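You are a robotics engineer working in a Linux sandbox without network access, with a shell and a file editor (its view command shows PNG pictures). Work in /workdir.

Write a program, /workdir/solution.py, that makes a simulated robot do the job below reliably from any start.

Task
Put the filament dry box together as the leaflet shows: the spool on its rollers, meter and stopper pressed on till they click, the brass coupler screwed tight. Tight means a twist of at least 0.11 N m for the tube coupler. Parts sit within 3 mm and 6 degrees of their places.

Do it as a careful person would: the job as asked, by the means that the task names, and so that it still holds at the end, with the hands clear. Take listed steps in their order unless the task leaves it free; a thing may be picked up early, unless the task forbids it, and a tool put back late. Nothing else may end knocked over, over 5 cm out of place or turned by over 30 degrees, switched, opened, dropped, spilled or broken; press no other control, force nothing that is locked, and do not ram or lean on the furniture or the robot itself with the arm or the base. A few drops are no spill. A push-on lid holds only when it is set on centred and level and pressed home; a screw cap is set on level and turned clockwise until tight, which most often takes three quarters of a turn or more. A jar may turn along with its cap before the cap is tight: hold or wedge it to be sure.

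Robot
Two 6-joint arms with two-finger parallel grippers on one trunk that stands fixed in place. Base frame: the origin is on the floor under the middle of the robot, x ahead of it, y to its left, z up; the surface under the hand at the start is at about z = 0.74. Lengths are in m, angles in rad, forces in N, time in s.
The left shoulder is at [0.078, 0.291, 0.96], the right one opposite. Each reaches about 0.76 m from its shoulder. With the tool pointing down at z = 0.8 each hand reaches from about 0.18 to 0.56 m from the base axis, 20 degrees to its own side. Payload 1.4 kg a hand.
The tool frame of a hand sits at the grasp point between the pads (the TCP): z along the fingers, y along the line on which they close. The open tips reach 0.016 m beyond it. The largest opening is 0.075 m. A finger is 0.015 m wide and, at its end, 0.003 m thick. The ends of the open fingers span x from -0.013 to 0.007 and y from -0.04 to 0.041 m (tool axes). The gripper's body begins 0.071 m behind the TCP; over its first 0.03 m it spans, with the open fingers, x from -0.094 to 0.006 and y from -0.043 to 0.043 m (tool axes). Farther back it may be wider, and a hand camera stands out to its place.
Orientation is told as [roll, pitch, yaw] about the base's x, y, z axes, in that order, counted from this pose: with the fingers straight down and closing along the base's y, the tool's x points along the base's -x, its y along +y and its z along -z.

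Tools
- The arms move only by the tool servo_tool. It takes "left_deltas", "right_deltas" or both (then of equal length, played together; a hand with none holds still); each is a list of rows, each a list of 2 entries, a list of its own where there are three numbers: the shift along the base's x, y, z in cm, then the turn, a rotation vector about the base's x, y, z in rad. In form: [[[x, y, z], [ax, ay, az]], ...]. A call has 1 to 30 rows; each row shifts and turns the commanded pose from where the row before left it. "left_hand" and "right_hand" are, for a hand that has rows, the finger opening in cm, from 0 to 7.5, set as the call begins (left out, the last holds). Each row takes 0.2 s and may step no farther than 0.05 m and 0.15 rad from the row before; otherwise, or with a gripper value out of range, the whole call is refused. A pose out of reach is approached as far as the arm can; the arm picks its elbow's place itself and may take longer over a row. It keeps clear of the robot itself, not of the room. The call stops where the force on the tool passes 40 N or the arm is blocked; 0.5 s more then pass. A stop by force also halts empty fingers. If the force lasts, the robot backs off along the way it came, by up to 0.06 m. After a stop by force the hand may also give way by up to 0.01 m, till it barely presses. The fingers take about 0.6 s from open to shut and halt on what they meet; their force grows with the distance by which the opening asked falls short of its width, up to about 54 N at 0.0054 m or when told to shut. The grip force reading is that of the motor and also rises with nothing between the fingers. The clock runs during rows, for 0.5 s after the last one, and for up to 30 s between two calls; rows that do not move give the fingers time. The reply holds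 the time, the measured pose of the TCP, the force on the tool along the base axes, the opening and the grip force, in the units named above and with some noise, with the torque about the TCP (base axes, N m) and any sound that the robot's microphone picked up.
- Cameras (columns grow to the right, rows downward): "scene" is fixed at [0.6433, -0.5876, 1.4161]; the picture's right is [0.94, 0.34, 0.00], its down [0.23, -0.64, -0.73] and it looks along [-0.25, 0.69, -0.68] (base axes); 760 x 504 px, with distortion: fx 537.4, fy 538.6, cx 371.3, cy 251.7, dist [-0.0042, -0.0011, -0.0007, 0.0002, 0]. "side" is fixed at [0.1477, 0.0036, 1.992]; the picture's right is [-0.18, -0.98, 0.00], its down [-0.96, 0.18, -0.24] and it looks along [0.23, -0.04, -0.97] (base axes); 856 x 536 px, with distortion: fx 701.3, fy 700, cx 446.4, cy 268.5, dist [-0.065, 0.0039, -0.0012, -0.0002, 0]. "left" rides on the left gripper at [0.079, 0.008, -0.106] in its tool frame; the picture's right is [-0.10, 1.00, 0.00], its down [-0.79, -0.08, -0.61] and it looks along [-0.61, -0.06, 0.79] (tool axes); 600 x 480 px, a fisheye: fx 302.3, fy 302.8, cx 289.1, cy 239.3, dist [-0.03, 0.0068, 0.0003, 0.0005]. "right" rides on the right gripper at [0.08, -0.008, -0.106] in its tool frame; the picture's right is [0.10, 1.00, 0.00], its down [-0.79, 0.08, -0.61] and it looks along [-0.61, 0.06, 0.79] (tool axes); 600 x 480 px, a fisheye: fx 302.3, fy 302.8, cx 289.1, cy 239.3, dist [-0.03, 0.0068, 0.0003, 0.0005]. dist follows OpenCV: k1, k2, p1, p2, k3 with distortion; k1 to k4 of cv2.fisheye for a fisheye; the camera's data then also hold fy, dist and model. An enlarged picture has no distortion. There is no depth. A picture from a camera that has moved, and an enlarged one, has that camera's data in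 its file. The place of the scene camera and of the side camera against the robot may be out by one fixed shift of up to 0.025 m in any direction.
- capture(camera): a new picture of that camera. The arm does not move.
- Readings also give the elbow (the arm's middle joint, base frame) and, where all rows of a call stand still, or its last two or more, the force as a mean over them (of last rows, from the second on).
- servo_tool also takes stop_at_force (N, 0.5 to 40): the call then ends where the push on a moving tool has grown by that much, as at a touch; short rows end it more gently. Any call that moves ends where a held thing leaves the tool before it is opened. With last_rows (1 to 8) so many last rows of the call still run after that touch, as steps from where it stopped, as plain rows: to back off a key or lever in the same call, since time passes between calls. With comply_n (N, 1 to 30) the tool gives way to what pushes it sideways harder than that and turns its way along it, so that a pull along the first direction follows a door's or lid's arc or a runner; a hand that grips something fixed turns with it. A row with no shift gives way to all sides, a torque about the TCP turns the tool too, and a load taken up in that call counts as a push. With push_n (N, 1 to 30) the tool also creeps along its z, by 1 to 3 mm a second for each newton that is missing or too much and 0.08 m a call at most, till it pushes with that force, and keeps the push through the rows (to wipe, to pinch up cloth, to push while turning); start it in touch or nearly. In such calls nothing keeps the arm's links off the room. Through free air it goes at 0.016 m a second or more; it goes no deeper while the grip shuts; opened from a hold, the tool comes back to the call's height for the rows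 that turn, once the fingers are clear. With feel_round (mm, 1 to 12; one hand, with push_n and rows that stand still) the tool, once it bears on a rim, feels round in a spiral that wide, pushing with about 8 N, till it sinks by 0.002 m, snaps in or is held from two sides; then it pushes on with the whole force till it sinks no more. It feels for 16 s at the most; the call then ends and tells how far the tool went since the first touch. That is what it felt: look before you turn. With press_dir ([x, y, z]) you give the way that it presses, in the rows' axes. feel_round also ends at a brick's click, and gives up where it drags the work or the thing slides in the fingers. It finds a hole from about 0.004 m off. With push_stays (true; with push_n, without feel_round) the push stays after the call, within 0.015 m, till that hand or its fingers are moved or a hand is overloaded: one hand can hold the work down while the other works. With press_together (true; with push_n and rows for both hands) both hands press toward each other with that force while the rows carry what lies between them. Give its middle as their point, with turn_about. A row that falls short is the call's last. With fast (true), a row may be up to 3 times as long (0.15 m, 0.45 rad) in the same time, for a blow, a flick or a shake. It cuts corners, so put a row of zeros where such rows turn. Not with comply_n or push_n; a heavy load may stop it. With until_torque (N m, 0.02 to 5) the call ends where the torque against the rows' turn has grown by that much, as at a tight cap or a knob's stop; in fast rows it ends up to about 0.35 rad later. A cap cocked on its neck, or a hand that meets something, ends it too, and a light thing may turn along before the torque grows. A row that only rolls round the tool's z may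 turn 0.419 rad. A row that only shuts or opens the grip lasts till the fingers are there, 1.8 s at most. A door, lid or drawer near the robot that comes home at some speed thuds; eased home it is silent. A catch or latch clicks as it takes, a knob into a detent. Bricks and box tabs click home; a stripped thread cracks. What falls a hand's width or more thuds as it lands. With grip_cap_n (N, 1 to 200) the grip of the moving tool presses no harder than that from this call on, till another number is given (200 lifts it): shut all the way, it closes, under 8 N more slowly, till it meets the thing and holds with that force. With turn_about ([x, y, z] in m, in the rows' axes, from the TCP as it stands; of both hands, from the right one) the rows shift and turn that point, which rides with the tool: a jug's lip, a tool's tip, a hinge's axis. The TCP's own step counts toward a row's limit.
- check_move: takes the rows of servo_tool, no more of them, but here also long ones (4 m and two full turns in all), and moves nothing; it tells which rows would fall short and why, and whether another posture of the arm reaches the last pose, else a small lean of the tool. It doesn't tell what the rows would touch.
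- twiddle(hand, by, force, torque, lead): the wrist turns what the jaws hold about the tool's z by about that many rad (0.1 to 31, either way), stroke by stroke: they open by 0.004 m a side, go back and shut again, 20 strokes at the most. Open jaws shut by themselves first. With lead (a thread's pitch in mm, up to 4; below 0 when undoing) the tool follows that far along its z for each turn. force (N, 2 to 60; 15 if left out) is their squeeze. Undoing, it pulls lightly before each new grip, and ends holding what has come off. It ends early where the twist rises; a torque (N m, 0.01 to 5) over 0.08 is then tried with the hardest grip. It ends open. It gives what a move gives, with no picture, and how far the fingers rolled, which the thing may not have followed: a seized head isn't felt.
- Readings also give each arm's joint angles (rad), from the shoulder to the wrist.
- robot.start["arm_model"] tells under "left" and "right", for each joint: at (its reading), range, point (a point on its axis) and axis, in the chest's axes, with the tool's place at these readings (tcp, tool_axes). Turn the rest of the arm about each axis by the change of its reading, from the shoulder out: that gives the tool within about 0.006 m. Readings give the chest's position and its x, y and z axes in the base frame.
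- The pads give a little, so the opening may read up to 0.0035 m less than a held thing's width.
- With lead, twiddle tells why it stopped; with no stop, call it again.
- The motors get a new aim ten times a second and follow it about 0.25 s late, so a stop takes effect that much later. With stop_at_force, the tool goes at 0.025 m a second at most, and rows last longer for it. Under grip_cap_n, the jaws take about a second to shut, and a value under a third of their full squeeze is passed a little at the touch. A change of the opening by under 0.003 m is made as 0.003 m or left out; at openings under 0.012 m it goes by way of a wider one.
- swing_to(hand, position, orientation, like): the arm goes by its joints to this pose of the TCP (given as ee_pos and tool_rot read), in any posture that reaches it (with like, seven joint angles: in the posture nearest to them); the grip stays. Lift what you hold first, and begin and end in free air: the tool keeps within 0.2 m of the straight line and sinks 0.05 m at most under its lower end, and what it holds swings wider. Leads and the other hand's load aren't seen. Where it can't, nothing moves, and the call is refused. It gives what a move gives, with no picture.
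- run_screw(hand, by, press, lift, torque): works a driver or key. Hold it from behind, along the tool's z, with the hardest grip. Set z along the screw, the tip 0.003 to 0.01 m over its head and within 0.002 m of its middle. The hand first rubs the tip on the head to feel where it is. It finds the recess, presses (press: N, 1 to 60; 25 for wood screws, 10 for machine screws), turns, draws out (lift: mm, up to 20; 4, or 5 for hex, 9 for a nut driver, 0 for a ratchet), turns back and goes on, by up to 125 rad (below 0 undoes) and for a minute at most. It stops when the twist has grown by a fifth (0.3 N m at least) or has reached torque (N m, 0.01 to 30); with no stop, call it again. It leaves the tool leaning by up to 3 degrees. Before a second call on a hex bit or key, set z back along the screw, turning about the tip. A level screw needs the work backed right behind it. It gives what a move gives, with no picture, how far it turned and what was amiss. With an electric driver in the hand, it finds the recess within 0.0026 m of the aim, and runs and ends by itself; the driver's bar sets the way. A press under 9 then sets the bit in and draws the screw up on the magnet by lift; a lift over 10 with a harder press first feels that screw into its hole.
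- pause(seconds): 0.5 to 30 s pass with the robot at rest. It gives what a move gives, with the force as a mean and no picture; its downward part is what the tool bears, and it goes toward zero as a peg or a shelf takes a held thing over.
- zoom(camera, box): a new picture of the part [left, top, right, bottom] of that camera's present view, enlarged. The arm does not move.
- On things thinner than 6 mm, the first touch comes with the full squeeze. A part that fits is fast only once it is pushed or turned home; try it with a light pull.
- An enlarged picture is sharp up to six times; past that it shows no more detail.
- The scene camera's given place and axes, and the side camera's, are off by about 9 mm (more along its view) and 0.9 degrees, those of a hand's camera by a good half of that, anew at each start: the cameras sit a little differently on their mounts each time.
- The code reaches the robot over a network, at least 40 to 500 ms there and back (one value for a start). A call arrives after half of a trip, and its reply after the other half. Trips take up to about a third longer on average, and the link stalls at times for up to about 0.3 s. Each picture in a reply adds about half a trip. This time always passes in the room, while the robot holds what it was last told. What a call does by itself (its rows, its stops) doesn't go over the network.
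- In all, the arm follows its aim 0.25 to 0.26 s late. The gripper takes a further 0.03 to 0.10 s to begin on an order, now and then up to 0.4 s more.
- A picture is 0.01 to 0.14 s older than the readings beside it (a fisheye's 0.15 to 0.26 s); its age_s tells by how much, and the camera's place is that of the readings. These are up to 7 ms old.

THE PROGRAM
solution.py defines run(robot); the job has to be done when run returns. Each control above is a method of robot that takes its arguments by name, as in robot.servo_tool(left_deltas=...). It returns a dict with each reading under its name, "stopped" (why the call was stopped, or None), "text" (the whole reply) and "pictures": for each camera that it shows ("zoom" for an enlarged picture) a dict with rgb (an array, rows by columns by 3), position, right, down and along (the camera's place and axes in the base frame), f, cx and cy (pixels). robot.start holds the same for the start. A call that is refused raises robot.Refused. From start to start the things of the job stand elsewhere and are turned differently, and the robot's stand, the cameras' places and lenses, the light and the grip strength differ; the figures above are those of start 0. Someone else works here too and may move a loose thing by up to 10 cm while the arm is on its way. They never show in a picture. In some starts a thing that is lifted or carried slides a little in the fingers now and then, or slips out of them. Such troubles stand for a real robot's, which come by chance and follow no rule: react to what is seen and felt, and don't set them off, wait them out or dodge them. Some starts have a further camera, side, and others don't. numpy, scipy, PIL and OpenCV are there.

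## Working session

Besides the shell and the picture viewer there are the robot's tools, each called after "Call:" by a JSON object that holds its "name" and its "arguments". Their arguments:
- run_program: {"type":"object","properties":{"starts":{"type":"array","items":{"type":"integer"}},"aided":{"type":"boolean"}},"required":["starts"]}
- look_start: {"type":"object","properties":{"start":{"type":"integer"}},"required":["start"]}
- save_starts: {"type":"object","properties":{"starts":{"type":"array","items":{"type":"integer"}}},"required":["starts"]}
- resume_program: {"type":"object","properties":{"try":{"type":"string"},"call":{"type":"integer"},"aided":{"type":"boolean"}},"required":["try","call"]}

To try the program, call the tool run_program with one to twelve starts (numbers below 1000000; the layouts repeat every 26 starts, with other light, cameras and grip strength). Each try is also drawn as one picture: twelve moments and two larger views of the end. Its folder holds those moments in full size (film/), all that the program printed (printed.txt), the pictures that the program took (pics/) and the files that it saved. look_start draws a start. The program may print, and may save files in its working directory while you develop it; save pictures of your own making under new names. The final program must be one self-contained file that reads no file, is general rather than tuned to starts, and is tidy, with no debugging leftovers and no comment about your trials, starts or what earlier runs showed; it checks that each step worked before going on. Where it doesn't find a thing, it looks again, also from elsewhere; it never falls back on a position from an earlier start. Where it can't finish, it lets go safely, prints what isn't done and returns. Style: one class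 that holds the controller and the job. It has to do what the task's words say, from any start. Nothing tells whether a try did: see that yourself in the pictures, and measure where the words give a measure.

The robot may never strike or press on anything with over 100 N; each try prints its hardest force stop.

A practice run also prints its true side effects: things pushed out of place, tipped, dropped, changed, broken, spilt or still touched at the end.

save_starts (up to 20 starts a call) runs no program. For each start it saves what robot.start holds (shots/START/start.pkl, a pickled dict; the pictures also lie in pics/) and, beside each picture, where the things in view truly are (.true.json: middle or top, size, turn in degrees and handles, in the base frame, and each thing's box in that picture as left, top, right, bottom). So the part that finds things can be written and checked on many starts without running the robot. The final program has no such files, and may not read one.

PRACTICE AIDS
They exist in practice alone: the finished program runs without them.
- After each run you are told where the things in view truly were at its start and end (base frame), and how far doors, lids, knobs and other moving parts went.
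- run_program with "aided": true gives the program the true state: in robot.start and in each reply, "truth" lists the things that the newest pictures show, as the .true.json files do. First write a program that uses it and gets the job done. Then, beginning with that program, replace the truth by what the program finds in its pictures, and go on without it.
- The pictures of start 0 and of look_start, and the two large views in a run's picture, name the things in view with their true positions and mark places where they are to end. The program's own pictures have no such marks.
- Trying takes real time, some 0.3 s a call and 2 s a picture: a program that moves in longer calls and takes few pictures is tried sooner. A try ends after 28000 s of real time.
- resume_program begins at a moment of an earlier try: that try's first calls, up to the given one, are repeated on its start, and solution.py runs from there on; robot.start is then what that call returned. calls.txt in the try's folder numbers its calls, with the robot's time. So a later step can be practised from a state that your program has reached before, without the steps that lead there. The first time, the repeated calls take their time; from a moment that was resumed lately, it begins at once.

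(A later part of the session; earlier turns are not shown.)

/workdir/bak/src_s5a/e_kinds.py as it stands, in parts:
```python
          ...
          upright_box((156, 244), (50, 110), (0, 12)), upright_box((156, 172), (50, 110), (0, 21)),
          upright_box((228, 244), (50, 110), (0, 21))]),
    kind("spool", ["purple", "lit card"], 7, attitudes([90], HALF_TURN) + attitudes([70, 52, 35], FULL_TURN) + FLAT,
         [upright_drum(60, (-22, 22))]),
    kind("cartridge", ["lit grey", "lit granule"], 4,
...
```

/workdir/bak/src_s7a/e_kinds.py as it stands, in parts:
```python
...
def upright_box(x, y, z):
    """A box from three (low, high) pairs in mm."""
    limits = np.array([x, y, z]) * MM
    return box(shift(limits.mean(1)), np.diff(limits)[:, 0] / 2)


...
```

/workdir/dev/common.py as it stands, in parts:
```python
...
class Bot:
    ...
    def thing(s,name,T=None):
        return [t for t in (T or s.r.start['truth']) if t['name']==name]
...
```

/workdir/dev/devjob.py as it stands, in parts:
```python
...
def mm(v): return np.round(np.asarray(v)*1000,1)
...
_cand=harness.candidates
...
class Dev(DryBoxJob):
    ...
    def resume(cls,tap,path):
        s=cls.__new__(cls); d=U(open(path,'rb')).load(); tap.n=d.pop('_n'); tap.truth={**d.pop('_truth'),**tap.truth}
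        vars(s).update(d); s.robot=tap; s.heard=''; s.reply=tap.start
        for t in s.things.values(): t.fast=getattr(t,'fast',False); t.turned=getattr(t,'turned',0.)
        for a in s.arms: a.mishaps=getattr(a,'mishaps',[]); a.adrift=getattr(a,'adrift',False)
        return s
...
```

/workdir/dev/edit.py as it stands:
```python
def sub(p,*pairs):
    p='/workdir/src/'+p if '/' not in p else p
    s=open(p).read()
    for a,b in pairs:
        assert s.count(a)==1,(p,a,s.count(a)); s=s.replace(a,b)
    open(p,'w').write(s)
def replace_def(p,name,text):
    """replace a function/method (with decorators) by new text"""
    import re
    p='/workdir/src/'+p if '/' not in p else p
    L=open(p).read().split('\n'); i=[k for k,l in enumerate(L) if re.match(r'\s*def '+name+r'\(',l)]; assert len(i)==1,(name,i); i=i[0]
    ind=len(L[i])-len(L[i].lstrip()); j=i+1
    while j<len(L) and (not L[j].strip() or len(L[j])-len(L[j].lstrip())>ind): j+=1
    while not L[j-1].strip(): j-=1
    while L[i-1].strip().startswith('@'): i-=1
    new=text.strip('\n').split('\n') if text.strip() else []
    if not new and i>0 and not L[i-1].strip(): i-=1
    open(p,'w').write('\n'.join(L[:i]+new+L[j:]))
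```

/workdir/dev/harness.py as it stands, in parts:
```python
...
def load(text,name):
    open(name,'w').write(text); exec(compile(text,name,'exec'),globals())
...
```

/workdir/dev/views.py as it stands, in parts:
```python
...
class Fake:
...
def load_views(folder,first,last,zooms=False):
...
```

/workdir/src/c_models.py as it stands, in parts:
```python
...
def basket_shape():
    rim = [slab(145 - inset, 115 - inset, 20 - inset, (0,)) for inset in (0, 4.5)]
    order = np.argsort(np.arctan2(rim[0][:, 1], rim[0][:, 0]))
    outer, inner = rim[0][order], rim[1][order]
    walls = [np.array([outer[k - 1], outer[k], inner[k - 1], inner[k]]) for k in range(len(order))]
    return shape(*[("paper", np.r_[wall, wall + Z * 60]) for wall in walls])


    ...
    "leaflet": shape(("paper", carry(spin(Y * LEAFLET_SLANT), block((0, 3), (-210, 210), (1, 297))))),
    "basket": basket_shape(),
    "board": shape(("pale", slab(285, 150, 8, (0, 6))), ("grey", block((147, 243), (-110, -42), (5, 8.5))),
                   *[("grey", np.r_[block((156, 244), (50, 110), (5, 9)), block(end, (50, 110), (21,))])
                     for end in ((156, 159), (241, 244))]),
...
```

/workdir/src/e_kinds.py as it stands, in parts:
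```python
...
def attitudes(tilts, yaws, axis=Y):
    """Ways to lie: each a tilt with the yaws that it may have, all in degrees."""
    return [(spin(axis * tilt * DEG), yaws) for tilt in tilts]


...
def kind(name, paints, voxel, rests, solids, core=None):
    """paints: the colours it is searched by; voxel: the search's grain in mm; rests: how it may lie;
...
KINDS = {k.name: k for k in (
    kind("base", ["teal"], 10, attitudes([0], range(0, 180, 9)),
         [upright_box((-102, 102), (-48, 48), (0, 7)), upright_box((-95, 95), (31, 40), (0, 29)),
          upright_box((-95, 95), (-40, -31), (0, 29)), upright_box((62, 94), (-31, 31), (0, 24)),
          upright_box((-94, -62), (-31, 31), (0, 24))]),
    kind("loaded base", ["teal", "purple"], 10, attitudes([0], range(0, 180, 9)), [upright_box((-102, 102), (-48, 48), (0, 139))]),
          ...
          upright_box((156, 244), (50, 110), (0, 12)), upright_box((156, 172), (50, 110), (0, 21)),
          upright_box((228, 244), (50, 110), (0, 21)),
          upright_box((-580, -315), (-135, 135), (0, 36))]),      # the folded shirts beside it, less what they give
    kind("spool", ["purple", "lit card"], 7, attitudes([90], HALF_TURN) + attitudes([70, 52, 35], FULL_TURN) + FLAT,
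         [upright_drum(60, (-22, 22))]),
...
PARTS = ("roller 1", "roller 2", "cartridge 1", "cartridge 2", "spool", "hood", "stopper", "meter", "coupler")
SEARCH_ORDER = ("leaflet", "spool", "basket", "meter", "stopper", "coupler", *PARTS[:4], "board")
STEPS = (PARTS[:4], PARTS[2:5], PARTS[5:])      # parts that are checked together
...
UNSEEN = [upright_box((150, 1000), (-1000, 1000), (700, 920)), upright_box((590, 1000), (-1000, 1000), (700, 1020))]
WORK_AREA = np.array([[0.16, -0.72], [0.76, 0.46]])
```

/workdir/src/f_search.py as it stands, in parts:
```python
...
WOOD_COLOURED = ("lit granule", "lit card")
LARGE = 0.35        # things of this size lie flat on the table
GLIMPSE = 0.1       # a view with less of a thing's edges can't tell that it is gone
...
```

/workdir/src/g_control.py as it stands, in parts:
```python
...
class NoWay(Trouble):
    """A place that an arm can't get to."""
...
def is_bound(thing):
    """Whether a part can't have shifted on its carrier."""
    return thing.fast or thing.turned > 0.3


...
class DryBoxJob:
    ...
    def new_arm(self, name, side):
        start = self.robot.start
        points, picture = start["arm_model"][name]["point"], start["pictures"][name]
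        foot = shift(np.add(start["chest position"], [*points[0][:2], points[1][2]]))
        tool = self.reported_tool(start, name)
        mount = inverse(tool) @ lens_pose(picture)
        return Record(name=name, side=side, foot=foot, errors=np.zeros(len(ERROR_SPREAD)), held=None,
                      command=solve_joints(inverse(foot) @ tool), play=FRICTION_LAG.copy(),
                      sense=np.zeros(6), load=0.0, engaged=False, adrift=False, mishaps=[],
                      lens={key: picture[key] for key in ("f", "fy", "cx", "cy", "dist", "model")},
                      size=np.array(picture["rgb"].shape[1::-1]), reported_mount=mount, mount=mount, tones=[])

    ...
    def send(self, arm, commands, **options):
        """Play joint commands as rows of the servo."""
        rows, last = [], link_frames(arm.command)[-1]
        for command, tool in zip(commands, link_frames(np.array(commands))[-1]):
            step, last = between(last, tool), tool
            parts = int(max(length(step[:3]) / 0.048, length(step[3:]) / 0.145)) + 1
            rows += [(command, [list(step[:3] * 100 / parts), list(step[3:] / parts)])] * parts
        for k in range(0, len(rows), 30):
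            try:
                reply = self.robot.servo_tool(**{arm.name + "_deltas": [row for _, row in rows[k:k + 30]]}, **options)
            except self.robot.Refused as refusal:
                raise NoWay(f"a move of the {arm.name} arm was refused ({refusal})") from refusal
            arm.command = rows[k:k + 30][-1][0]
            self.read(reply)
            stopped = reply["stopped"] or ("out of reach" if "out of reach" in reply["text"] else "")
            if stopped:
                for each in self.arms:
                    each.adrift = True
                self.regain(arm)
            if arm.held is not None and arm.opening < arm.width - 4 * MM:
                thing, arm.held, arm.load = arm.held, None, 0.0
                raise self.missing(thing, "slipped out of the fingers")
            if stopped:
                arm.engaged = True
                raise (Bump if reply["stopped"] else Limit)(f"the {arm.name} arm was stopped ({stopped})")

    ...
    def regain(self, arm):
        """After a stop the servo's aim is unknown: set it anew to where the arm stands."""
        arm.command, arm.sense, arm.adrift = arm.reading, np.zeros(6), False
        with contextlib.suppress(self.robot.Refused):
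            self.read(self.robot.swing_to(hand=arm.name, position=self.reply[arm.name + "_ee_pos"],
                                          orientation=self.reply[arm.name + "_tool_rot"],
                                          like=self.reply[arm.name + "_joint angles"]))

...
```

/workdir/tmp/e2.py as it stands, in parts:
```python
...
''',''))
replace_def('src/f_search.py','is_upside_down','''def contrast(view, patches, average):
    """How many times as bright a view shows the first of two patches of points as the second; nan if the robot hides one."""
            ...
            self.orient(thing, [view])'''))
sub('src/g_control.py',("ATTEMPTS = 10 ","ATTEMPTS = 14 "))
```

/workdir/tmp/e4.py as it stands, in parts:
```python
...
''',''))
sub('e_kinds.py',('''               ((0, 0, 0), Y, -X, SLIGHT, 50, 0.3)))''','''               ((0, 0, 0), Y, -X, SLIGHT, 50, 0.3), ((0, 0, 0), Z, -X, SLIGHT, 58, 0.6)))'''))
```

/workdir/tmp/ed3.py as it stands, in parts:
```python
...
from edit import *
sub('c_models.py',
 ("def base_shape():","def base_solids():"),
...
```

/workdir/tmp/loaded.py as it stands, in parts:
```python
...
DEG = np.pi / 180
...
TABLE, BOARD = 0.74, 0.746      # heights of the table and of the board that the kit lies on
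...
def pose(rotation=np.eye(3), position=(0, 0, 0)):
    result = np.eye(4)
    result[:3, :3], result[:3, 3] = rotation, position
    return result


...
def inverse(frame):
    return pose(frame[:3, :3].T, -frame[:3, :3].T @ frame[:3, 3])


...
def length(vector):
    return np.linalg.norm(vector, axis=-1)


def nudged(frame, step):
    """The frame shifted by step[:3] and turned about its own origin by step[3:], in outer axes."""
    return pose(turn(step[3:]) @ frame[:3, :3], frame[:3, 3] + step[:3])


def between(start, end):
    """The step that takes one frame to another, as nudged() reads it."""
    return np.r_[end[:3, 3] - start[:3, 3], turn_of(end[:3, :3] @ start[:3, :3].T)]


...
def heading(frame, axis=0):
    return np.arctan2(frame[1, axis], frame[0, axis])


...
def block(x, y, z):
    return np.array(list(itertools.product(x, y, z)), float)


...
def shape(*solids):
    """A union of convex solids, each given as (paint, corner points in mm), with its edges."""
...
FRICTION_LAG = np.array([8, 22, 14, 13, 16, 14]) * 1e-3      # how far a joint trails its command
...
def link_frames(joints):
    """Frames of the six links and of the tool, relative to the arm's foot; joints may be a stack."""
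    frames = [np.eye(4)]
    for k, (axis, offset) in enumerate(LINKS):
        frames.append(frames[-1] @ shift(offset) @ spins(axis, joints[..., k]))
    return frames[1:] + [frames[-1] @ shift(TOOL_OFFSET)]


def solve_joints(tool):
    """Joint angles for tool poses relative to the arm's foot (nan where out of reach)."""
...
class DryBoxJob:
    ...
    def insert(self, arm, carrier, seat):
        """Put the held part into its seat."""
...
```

```bash
cd /workdir && cp -r src bak/src_047 && python3 - <<'EOF'
import sys; sys.path.insert(0,'dev')
from edit import *
sub('g_control.py',
 ('''    return thing.fast or thing.turned > 0.3
''','''    return bool(thing.fast or thing.turned > 0.3)
'''),
 ('''                      command=solve_joints(inverse(foot) @ tool), play=FRICTION_LAG.copy(),
''','''                      command=solve_joints(inverse(foot) @ tool), aim=inverse(foot) @ tool, play=FRICTION_LAG.copy(),
'''),
 ('''        """Play joint commands as rows of the servo."""
        rows, last = [], link_frames(arm.command)[-1]
        for command, tool in zip(commands, link_frames(np.array(commands))[-1]):
            step, last = between(last, tool), tool
            parts = int(max(length(step[:3]) / 0.048, length(step[3:]) / 0.145)) + 1
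            rows += [(command, [list(step[:3] * 100 / parts), list(step[3:] / parts)])] * parts
        for k in range(0, len(rows), 30):
            try:
                reply = self.robot.servo_tool(**{arm.name + "_deltas": [row for _, row in rows[k:k + 30]]}, **options)
            except self.robot.Refused as refusal:
                raise NoWay(f"a move of the {arm.name} arm was refused ({refusal})") from refusal
            arm.command = rows[k:k + 30][-1][0]
''','''        """Play joint commands as rows of the servo. It reads them to a tenth of a millimetre, so the rest is carried on."""
        rows, aim = [], arm.aim
        for command, tool in zip(commands, link_frames(np.array(commands))[-1]):
            step = between(aim, tool)
            parts = int(max(length(step[:3]) / 0.048, length(step[3:]) / 0.145)) + 1
            step = np.round(step / parts, 4)
            for _ in range(parts):
                aim = nudged(aim, step)
                rows.append(([list(step[:3] * 100), list(step[3:])], (command, aim)))
        for k in range(0, len(rows), 30):
            try:
                reply = self.robot.servo_tool(**{arm.name + "_deltas": [row for row, _ in rows[k:k + 30]]}, **options)
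            except self.robot.Refused as refusal:
                raise NoWay(f"a move of the {arm.name} arm was refused ({refusal})") from refusal
            arm.command, arm.aim = rows[k:k + 30][-1][1]
'''),
 ('''        arm.command, arm.sense, arm.adrift = arm.reading, np.zeros(6), False
''','''        arm.command, arm.aim, arm.sense, arm.adrift = arm.reading, link_frames(arm.reading)[-1], np.zeros(6), False
'''))
EOF
cat dev/views.py; ls runs/044_start3
```

```text
"""views of a run between two calls, posed with the run's final calibration"""
import sys; sys.path.insert(0,'/workdir/dev')
from devjob import *
class Fake:
    start={}; truth={}; n=0; t=0
def load_views(folder,first,last,zooms=False):
    job=Dev.resume(Fake(),folder+'/state_end.pkl'); rp=Replay(folder); out=[]; files=list(rp.files); joints={}
    for n,(name,k,r) in enumerate(rp.log,1):
        if isinstance(r,str): continue
        if 'left_ee_pos' in r:
            for arm in job.arms: joints[arm.name]=(solve_joints(inverse(arm.foot)@job.reported_tool(r,arm.name)),r[arm.name+'_opening'])
        for a,p in (r.get('pictures') or {}).items():
            f=files.pop(0)
            if first<=n<=last and (name=='capture' or zooms and name=='zoom'):
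                arm=job.arms[k['camera']=='right']; lens=arm.lens if name=='capture' else {x:p[x] for x in('f','cx','cy')}
                v=job.posed(Record(rgb=cv2.imread(f)[...,::-1].copy(),lens=lens,arm=arm,joints=joints[arm.name][0],opening=joints[arm.name][1])); v.n=n; v.truth=r.get('truth'); out.append(v)
    return job,out
def joints_at(job,folder,n):
    rp=Replay(folder)
    for name,k,r in rp.log[:n][::-1]:
        if not isinstance(r,str) and 'left_ee_pos' in r: return [solve_joints(inverse(arm.foot)@job.reported_tool(r,arm.name)) for arm in job.arms]
calls.txt
film
film.png
loaded.py
log.txt
o_0041_hood.jpg
o_0045_hood.jpg
o_0050_hold.jpg
o_0053_hold.jpg
o_0061_hood.jpg
o_0064_hood.jpg
o_0067_hood.jpg
o_0070_hold.jpg
o_0072_hold.jpg
o_0073_base.jpg
o_0075_hold.jpg
o_0076_base.jpg
o_0078_hold.jpg
o_0079_base.jpg
o_0081_hold.jpg
o_0082_base.jpg
o_0084_hold.jpg
o_0085_base.jpg
o_0087_hold.jpg
o_0088_base.jpg
o_0093_hold.jpg
o_0094_base.jpg
o_0098_base.jpg
o_0098_hood.jpg
o_0101_meter.jpg
o_0105_meter.jpg
o_0112_hold.jpg
o_0127_meter.jpg
o_0130_meter.jpg
o_0135_hold.jpg
o_0138_hold.jpg
o_0145_meter.jpg
o_0149_meter.jpg
o_0152_meter.jpg
o_0157_hold.jpg
o_0169_meter.jpg
o_0172_meter.jpg
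o_0176_hold.jpg
o_0180_hold.jpg
o_0187_meter.jpg
o_0192_meter.jpg
o_0203_meter.jpg
o_0206_meter.jpg
o_0214_hold.jpg
o_0217_hold.jpg
o_0225_meter.jpg
o_0229_meter.jpg
o_0231_meter.jpg
o_0235_meter.jpg
o_0240_hold.jpg
o_0243_hold.jpg
o_0250_meter.jpg
o_0255_meter.jpg
o_0260_meter.jpg
o_0266_meter.jpg
o_0273_hold.jpg
o_0276_hold.jpg
o_0277_hood.jpg
o_0279_hold.jpg
o_0280_hood.jpg
o_0284_hold.jpg
o_0285_hood.jpg
o_0289_hold.jpg
o_0290_hood.jpg
o_0294_hood.jpg
o_0294_meter.jpg
o_0296_hood.jpg
o_0297_hood.jpg
o_0297_meter.jpg
o_0302_hood.jpg
o_0303_hood.jpg
o_0303_meter.jpg
o_0307_meter.jpg
o_0312_meter.jpg
o_0320_hold.jpg
o_0322_hold.jpg
o_0323_hood.jpg
o_0325_hold.jpg
o_0326_hood.jpg
o_0332_hold.jpg
o_0333_hood.jpg
o_0339_hold.jpg
o_0340_hood.jpg
o_0343_hold.jpg
o_0344_hood.jpg
o_0346_hold.jpg
o_0347_hood.jpg
o_0351_hold.jpg
o_0352_hood.jpg
o_0356_hood.jpg
o_0356_meter.jpg
o_0358_coupler.jpg
o_0364_coupler.jpg
o_0371_hold.jpg
o_0384_coupler.jpg
o_0389_coupler.jpg
o_0393_hold.jpg
o_0406_coupler.jpg
o_0412_coupler.jpg
o_0417_hold.jpg
o_0420_hold.jpg
o_0421_hood.jpg
o_0423_hold.jpg
o_0424_hood.jpg
o_0430_hold.jpg
o_0431_hood.jpg
o_0436_hold.jpg
o_0437_hood.jpg
o_0440_hold.jpg
o_0441_hood.jpg
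o_0445_coupler.jpg
o_0445_hood.jpg
o_0447_stopper.jpg
o_0451_stopper.jpg
o_0454_hold.jpg
o_0467_stopper.jpg
o_0499_stopper.jpg
o_0503_stopper.jpg
o_0511_hold.jpg
o_0514_hold.jpg
o_0521_stopper.jpg
o_0523_stopper.jpg
o_0528_stopper.jpg
o_0535_hold.jpg
o_0537_hold.jpg
o_0544_stopper.jpg
o_0546_stopper.jpg
o_0549_stopper.jpg
o_0554_stopper.jpg
o_0561_hold.jpg
o_0564_hold.jpg
o_0571_stopper.jpg
o_0573_stopper.jpg
o_0575_stopper.jpg
o_0579_stopper.jpg
o_0583_hold.jpg
pics
printed.txt
solution.py
state_end.pkl
state_find114.pkl
state_find159.pkl
state_find192.pkl
state_find373.pkl
state_find395.pkl
state_find457.pkl
state_find467.pkl
state_find486.pkl
state_find585.pkl
state_find627.pkl
state_find669.pkl
state_noplan486.pkl
state_noplan627.pkl
state_survey.pkl
tape.pkl
```

```bash
cd /workdir && python3 - <<'EOF'
import sys; sys.path.insert(0,'dev')
from edit import *
sub('c_models.py',('''    "basket": basket_shape(),
''','''    "basket": basket_shape(),
    "shirts": shape(("blue", block((-94, 94), (-114, 114), (0, 40)))),
'''))
sub('e_kinds.py',('''          upright_box((228, 244), (50, 110), (0, 21)),
          upright_box((-580, -315), (-135, 135), (0, 36))]),      # the folded shirts beside it, less what they give
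''','''          upright_box((228, 244), (50, 110), (0, 21))]),
    kind("shirts", ["blue"], 10, attitudes([0], range(0, 180, 9)), [upright_box((-90, 90), (-110, 110), (0, 36))]),      # less their give
'''),
('''"coupler", *PARTS[:4], "board")''','''"coupler", *PARTS[:4], "board", "shirts")'''),
('[0.76, 0.46]])','[0.76, 0.52]])'))
sub('f_search.py',('LARGE = 0.35 ','LARGE = 0.29 '))
EOF
grep -n LARGE src/*.py | cut -c1-150
cat > tmp/shirts.py <<'EOF'
import sys; sys.path.insert(0,'/workdir/dev')
from views import *
import json,io,contextlib
def truth(s):
    T={}
    for f in glob.glob(f'/workdir/shots/{s%26}/pics/*.true.json'):
        d=json.load(open(f)); d=d if isinstance(d,list) else d.get('things',d)
        for t in d: T.setdefault(t['name'],[]).append(t)
    return T
print({k:round(v.size,3) for k,v in KINDS.items()})
for folder in sys.argv[1:]:
    s=int(folder.split('start')[1]); sv=Dev.resume(Fake(),folder+'/state_survey.pkl'); n=Fake.n if False else sv.robot.n
    job,views=load_views(folder,0,n)
    t0=time.process_time()
    found=harness._cand(KINDS['shirts'],views,WORK_AREA,[TABLE],list(sv.things.values())+[sv.board]) if hasattr(harness,'_cand') else None
    import devjob
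    found=devjob._cand(KINDS['shirts'],views,WORK_AREA,[TABLE],list(sv.things.values())+[sv.board])
    T=truth(s); c=np.mean([t['centre'] for t in T['folded blue t-shirt']],0); b=np.array(T['dry box kit board'][0]['centre'])
    print(folder[5:],len(views),f'{time.process_time()-t0:.0f}s',[(round(f.support,2),round(f.score,2),mm((f.pose[:3,3]-sv.board.pose[:3,3])-(c-b))[:2].round().tolist(),round(heading(f.pose)/DEG%180)) for f in found[:3]],flush=True)
EOF
python3 tmp/shirts.py runs/043_start* runs/037_start* 2>&1 | tail -20
```

```text
src/f_search.py:6:LARGE = 0.29        # things of this size lie flat on the table
src/f_search.py:157:    if kind.size > LARGE:
src/h_survey.py:136:        found = candidates(kind, self.views, WORK_AREA, [TABLE + 0.003 * (kind.size < LARGE)], self.things.values())
{'base': np.float64(0.227), 'loaded base': np.float64(0.265), 'hood': np.float64(0.273), 'fallen hood': np.float64(0.273), 'leaflet': np.float64(0.515), 'basket': np.float64(0.375), 'board': np.float64(0.644), 'shirts': np.float64(0.298), 'spool': np.float64(0.175), 'cartridge': np.float64(0.08), 'roller': np.float64(0.079), 'meter': np.float64(0.06), 'stopper': np.float64(0.029), 'coupler': np.float64(0.035)}
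043_start11 16 3s [(np.float32(0.12), np.float32(0.37), [-11.0, -26.0], 2), (np.float32(0.07), np.float32(0.32), [7.0, -6.0], 78), (np.float32(0.08), np.float32(0.27), [6.0, -13.0], 154)]
043_start13 16 3s [(np.float32(0.15), np.float32(0.41), [10.0, 2.0], 87), (np.float32(0.15), np.float32(0.41), [-15.0, -27.0], 1), (np.float32(0.13), np.float32(0.35), [-14.0, -27.0], 179)]
043_start16 16 3s [(np.float32(0.16), np.float32(0.49), [14.0, 11.0], 90), (np.float32(0.19), np.float32(0.49), [-6.0, 31.0], 180), (np.float32(0.18), np.float32(0.44), [-5.0, 31.0], 179)]
043_start18 16 3s [(np.float32(0.15), np.float32(0.44), [-10.0, -26.0], 6), (np.float32(0.12), np.float32(0.43), [7.0, 8.0], 91), (np.float32(0.05), np.float32(0.31), [2.0, 18.0], 45)]
043_start21 16 3s [(np.float32(0.17), np.float32(0.47), [-7.0, -26.0], 3), (np.float32(0.1), np.float32(0.44), [12.0, 2.0], 93), (np.float32(0.13), np.float32(0.38), [-5.0, 28.0], 178)]
043_start22 18 3s [(np.float32(0.14), np.float32(0.45), [-14.0, -23.0], 5), (np.float32(0.1), np.float32(0.44), [-1.0, 1.0], 92), (np.float32(0.06), np.float32(0.34), [-6.0, 21.0], 52)]
043_start25 16 3s [(np.float32(0.17), np.float32(0.49), [24.0, 5.0], 88), (np.float32(0.16), np.float32(0.46), [9.0, -27.0], 2), (np.float32(0.07), np.float32(0.33), [19.0, 15.0], 44)]
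043_start3 16 3s [(np.float32(0.18), np.float32(0.46), [-16.0, -30.0], 5), (np.float32(0.16), np.float32(0.44), [-19.0, 25.0], 2), (np.float32(0.08), np.float32(0.36), [7.0, -3.0], 82)]
043_start5 16 3s [(np.float32(0.15), np.float32(0.45), [8.0, 7.0], 90), (np.float32(0.16), np.float32(0.39), [-13.0, 28.0], 0), (np.float32(0.07), np.float32(0.35), [-11.0, -14.0], 17)]
043_start9 16 3s [(np.float32(0.15), np.float32(0.42), [-20.0, 26.0], 2), (np.float32(0.12), np.float32(0.41), [1.0, 6.0], 91), (np.float32(0.05), np.float32(0.31), [1.0, -11.0], 114)]
037_start37 16 3s [(np.float32(0.14), np.float32(0.41), [-9.0, -27.0], 2), (np.float32(0.12), np.float32(0.4), [11.0, 4.0], 89), (np.float32(0.09), np.float32(0.3), [-4.0, 24.0], 175)]
037_start43 17 2s [(np.float32(0.26), np.float32(0.57), [-2.0, -25.0], 1), (np.float32(0.26), np.float32(0.54), [-2.0, -25.0], 1), (np.float32(0.11), np.float32(0.45), [17.0, 1.0], 86)]
037_start50 16 3s [(np.float32(0.17), np.float32(0.5), [7.0, 6.0], 90), (np.float32(0.2), np.float32(0.48), [-14.0, 26.0], 0), (np.float32(0.17), np.float32(0.46), [-12.0, -22.0], 2)]
037_start54 16 3s [(np.float32(0.15), np.float32(0.4), [-4.0, 28.0], 179), (np.float32(0.06), np.float32(0.34), [-8.0, -3.0], 75), (np.float32(0.07), np.float32(0.31), [-6.0, -11.0], 107)]
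037_start59 16 3s [(np.float32(0.17), np.float32(0.44), [-13.0, -28.0], 3), (np.float32(0.14), np.float32(0.43), [4.0, 8.0], 90), (np.float32(0.15), np.float32(0.36), [-14.0, 28.0], 0)]
037_start66 16 3s [(np.float32(0.16), np.float32(0.43), [-3.0, -27.0], 2), (np.float32(0.16), np.float32(0.42), [-6.0, 25.0], 0), (np.float32(0.06), np.float32(0.37), [-8.0, 3.0], 78)]
037_start73 16 3s [(np.float32(0.16), np.float32(0.49), [19.0, 8.0], 89), (np.float32(0.18), np.float32(0.49), [0.0, -25.0], 4), (np.float32(0.17), np.float32(0.44), [-2.0, 29.0], 178)]
037_start81 16 2s [(np.float32(0.16), np.float32(0.43), [1.0, 7.0], 92), (np.float32(0.14), np.float32(0.41), [-13.0, -26.0], 6), (np.float32(0.15), np.float32(0.37), [-18.0, -27.0], 2)]
```

```bash
cd /workdir && ls && wc -l src/* && cat dev/build.sh && diff -r bak/src_047 src
```

```text
bak
dev
pics
runs
shots
solution.py
src
start0
states
tmp
   145 src/a_geometry.py
   247 src/b_fit.py
    87 src/c_models.py
   219 src/d_arms.py
   182 src/e_kinds.py
   203 src/f_search.py
   359 src/g_control.py
   259 src/h_survey.py
   338 src/i_hands.py
   284 src/j_job.py
  2323 total
#!/bin/sh
# build the self-contained program
cat /workdir/src/[a-j]*.py > /workdir/tmp/final.py && python3 -c "
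import ast;s=open('/workdir/tmp/final.py').read();ast.parse(s);print(len(s.split('\n')),'lines, widest',max(map(len,s.split('\n'))))"
diff -r bak/src_047/c_models.py src/c_models.py
51a52
>     "shirts": shape(("blue", block((-94, 94), (-114, 114), (0, 40)))),
diff -r bak/src_047/e_kinds.py src/e_kinds.py
50,51c50,51
<           upright_box((228, 244), (50, 110), (0, 21)),
<           upright_box((-580, -315), (-135, 135), (0, 36))]),      # the folded shirts beside it, less what they give
---
>           upright_box((228, 244), (50, 110), (0, 21))]),
>     kind("shirts", ["blue"], 10, attitudes([0], range(0, 180, 9)), [upright_box((-90, 90), (-110, 110), (0, 36))]),      # less their give
168c168
< SEARCH_ORDER = ("leaflet", "spool", "basket", "meter", "stopper", "coupler", *PARTS[:4], "board")
---
> SEARCH_ORDER = ("leaflet", "spool", "basket", "meter", "stopper", "coupler", *PARTS[:4], "board", "shirts")
182c182
< WORK_AREA = np.array([[0.16, -0.72], [0.76, 0.46]])
---
> WORK_AREA = np.array([[0.16, -0.72], [0.76, 0.52]])
diff -r bak/src_047/f_search.py src/f_search.py
6c6
< LARGE = 0.35        # things of this size lie flat on the table
---
> LARGE = 0.29        # things of this size lie flat on the table
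diff -r bak/src_047/g_control.py src/g_control.py
51c51
<     return thing.fast or thing.turned > 0.3
---
>     return bool(thing.fast or thing.turned > 0.3)
94c94
<                       command=solve_joints(inverse(foot) @ tool), play=FRICTION_LAG.copy(),
---
>                       command=solve_joints(inverse(foot) @ tool), aim=inverse(foot) @ tool, play=FRICTION_LAG.copy(),
117,118c117,118
<         """Play joint commands as rows of the servo."""
<         rows, last = [], link_frames(arm.command)[-1]
---
>         """Play joint commands as rows of the servo. It reads them to a tenth of a millimetre, so the rest is carried on."""
>         rows, aim = [], arm.aim
120c120
<             step, last = between(last, tool), tool
---
>             step = between(aim, tool)
122c122,125
<             rows += [(command, [list(step[:3] * 100 / parts), list(step[3:] / parts)])] * parts
---
>             step = np.round(step / parts, 4)
>             for _ in range(parts):
>                 aim = nudged(aim, step)
>                 rows.append(([list(step[:3] * 100), list(step[3:])], (command, aim)))
125c128
<                 reply = self.robot.servo_tool(**{arm.name + "_deltas": [row for _, row in rows[k:k + 30]]}, **options)
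---
>                 reply = self.robot.servo_tool(**{arm.name + "_deltas": [row for row, _ in rows[k:k + 30]]}, **options)
128c131
<             arm.command = rows[k:k + 30][-1][0]
---
>             arm.command, arm.aim = rows[k:k + 30][-1][1]
149c152
<         arm.command, arm.sense, arm.adrift = arm.reading, np.zeros(6), False
---
>         arm.command, arm.aim, arm.sense, arm.adrift = arm.reading, link_frames(arm.reading)[-1], np.zeros(6), False
```

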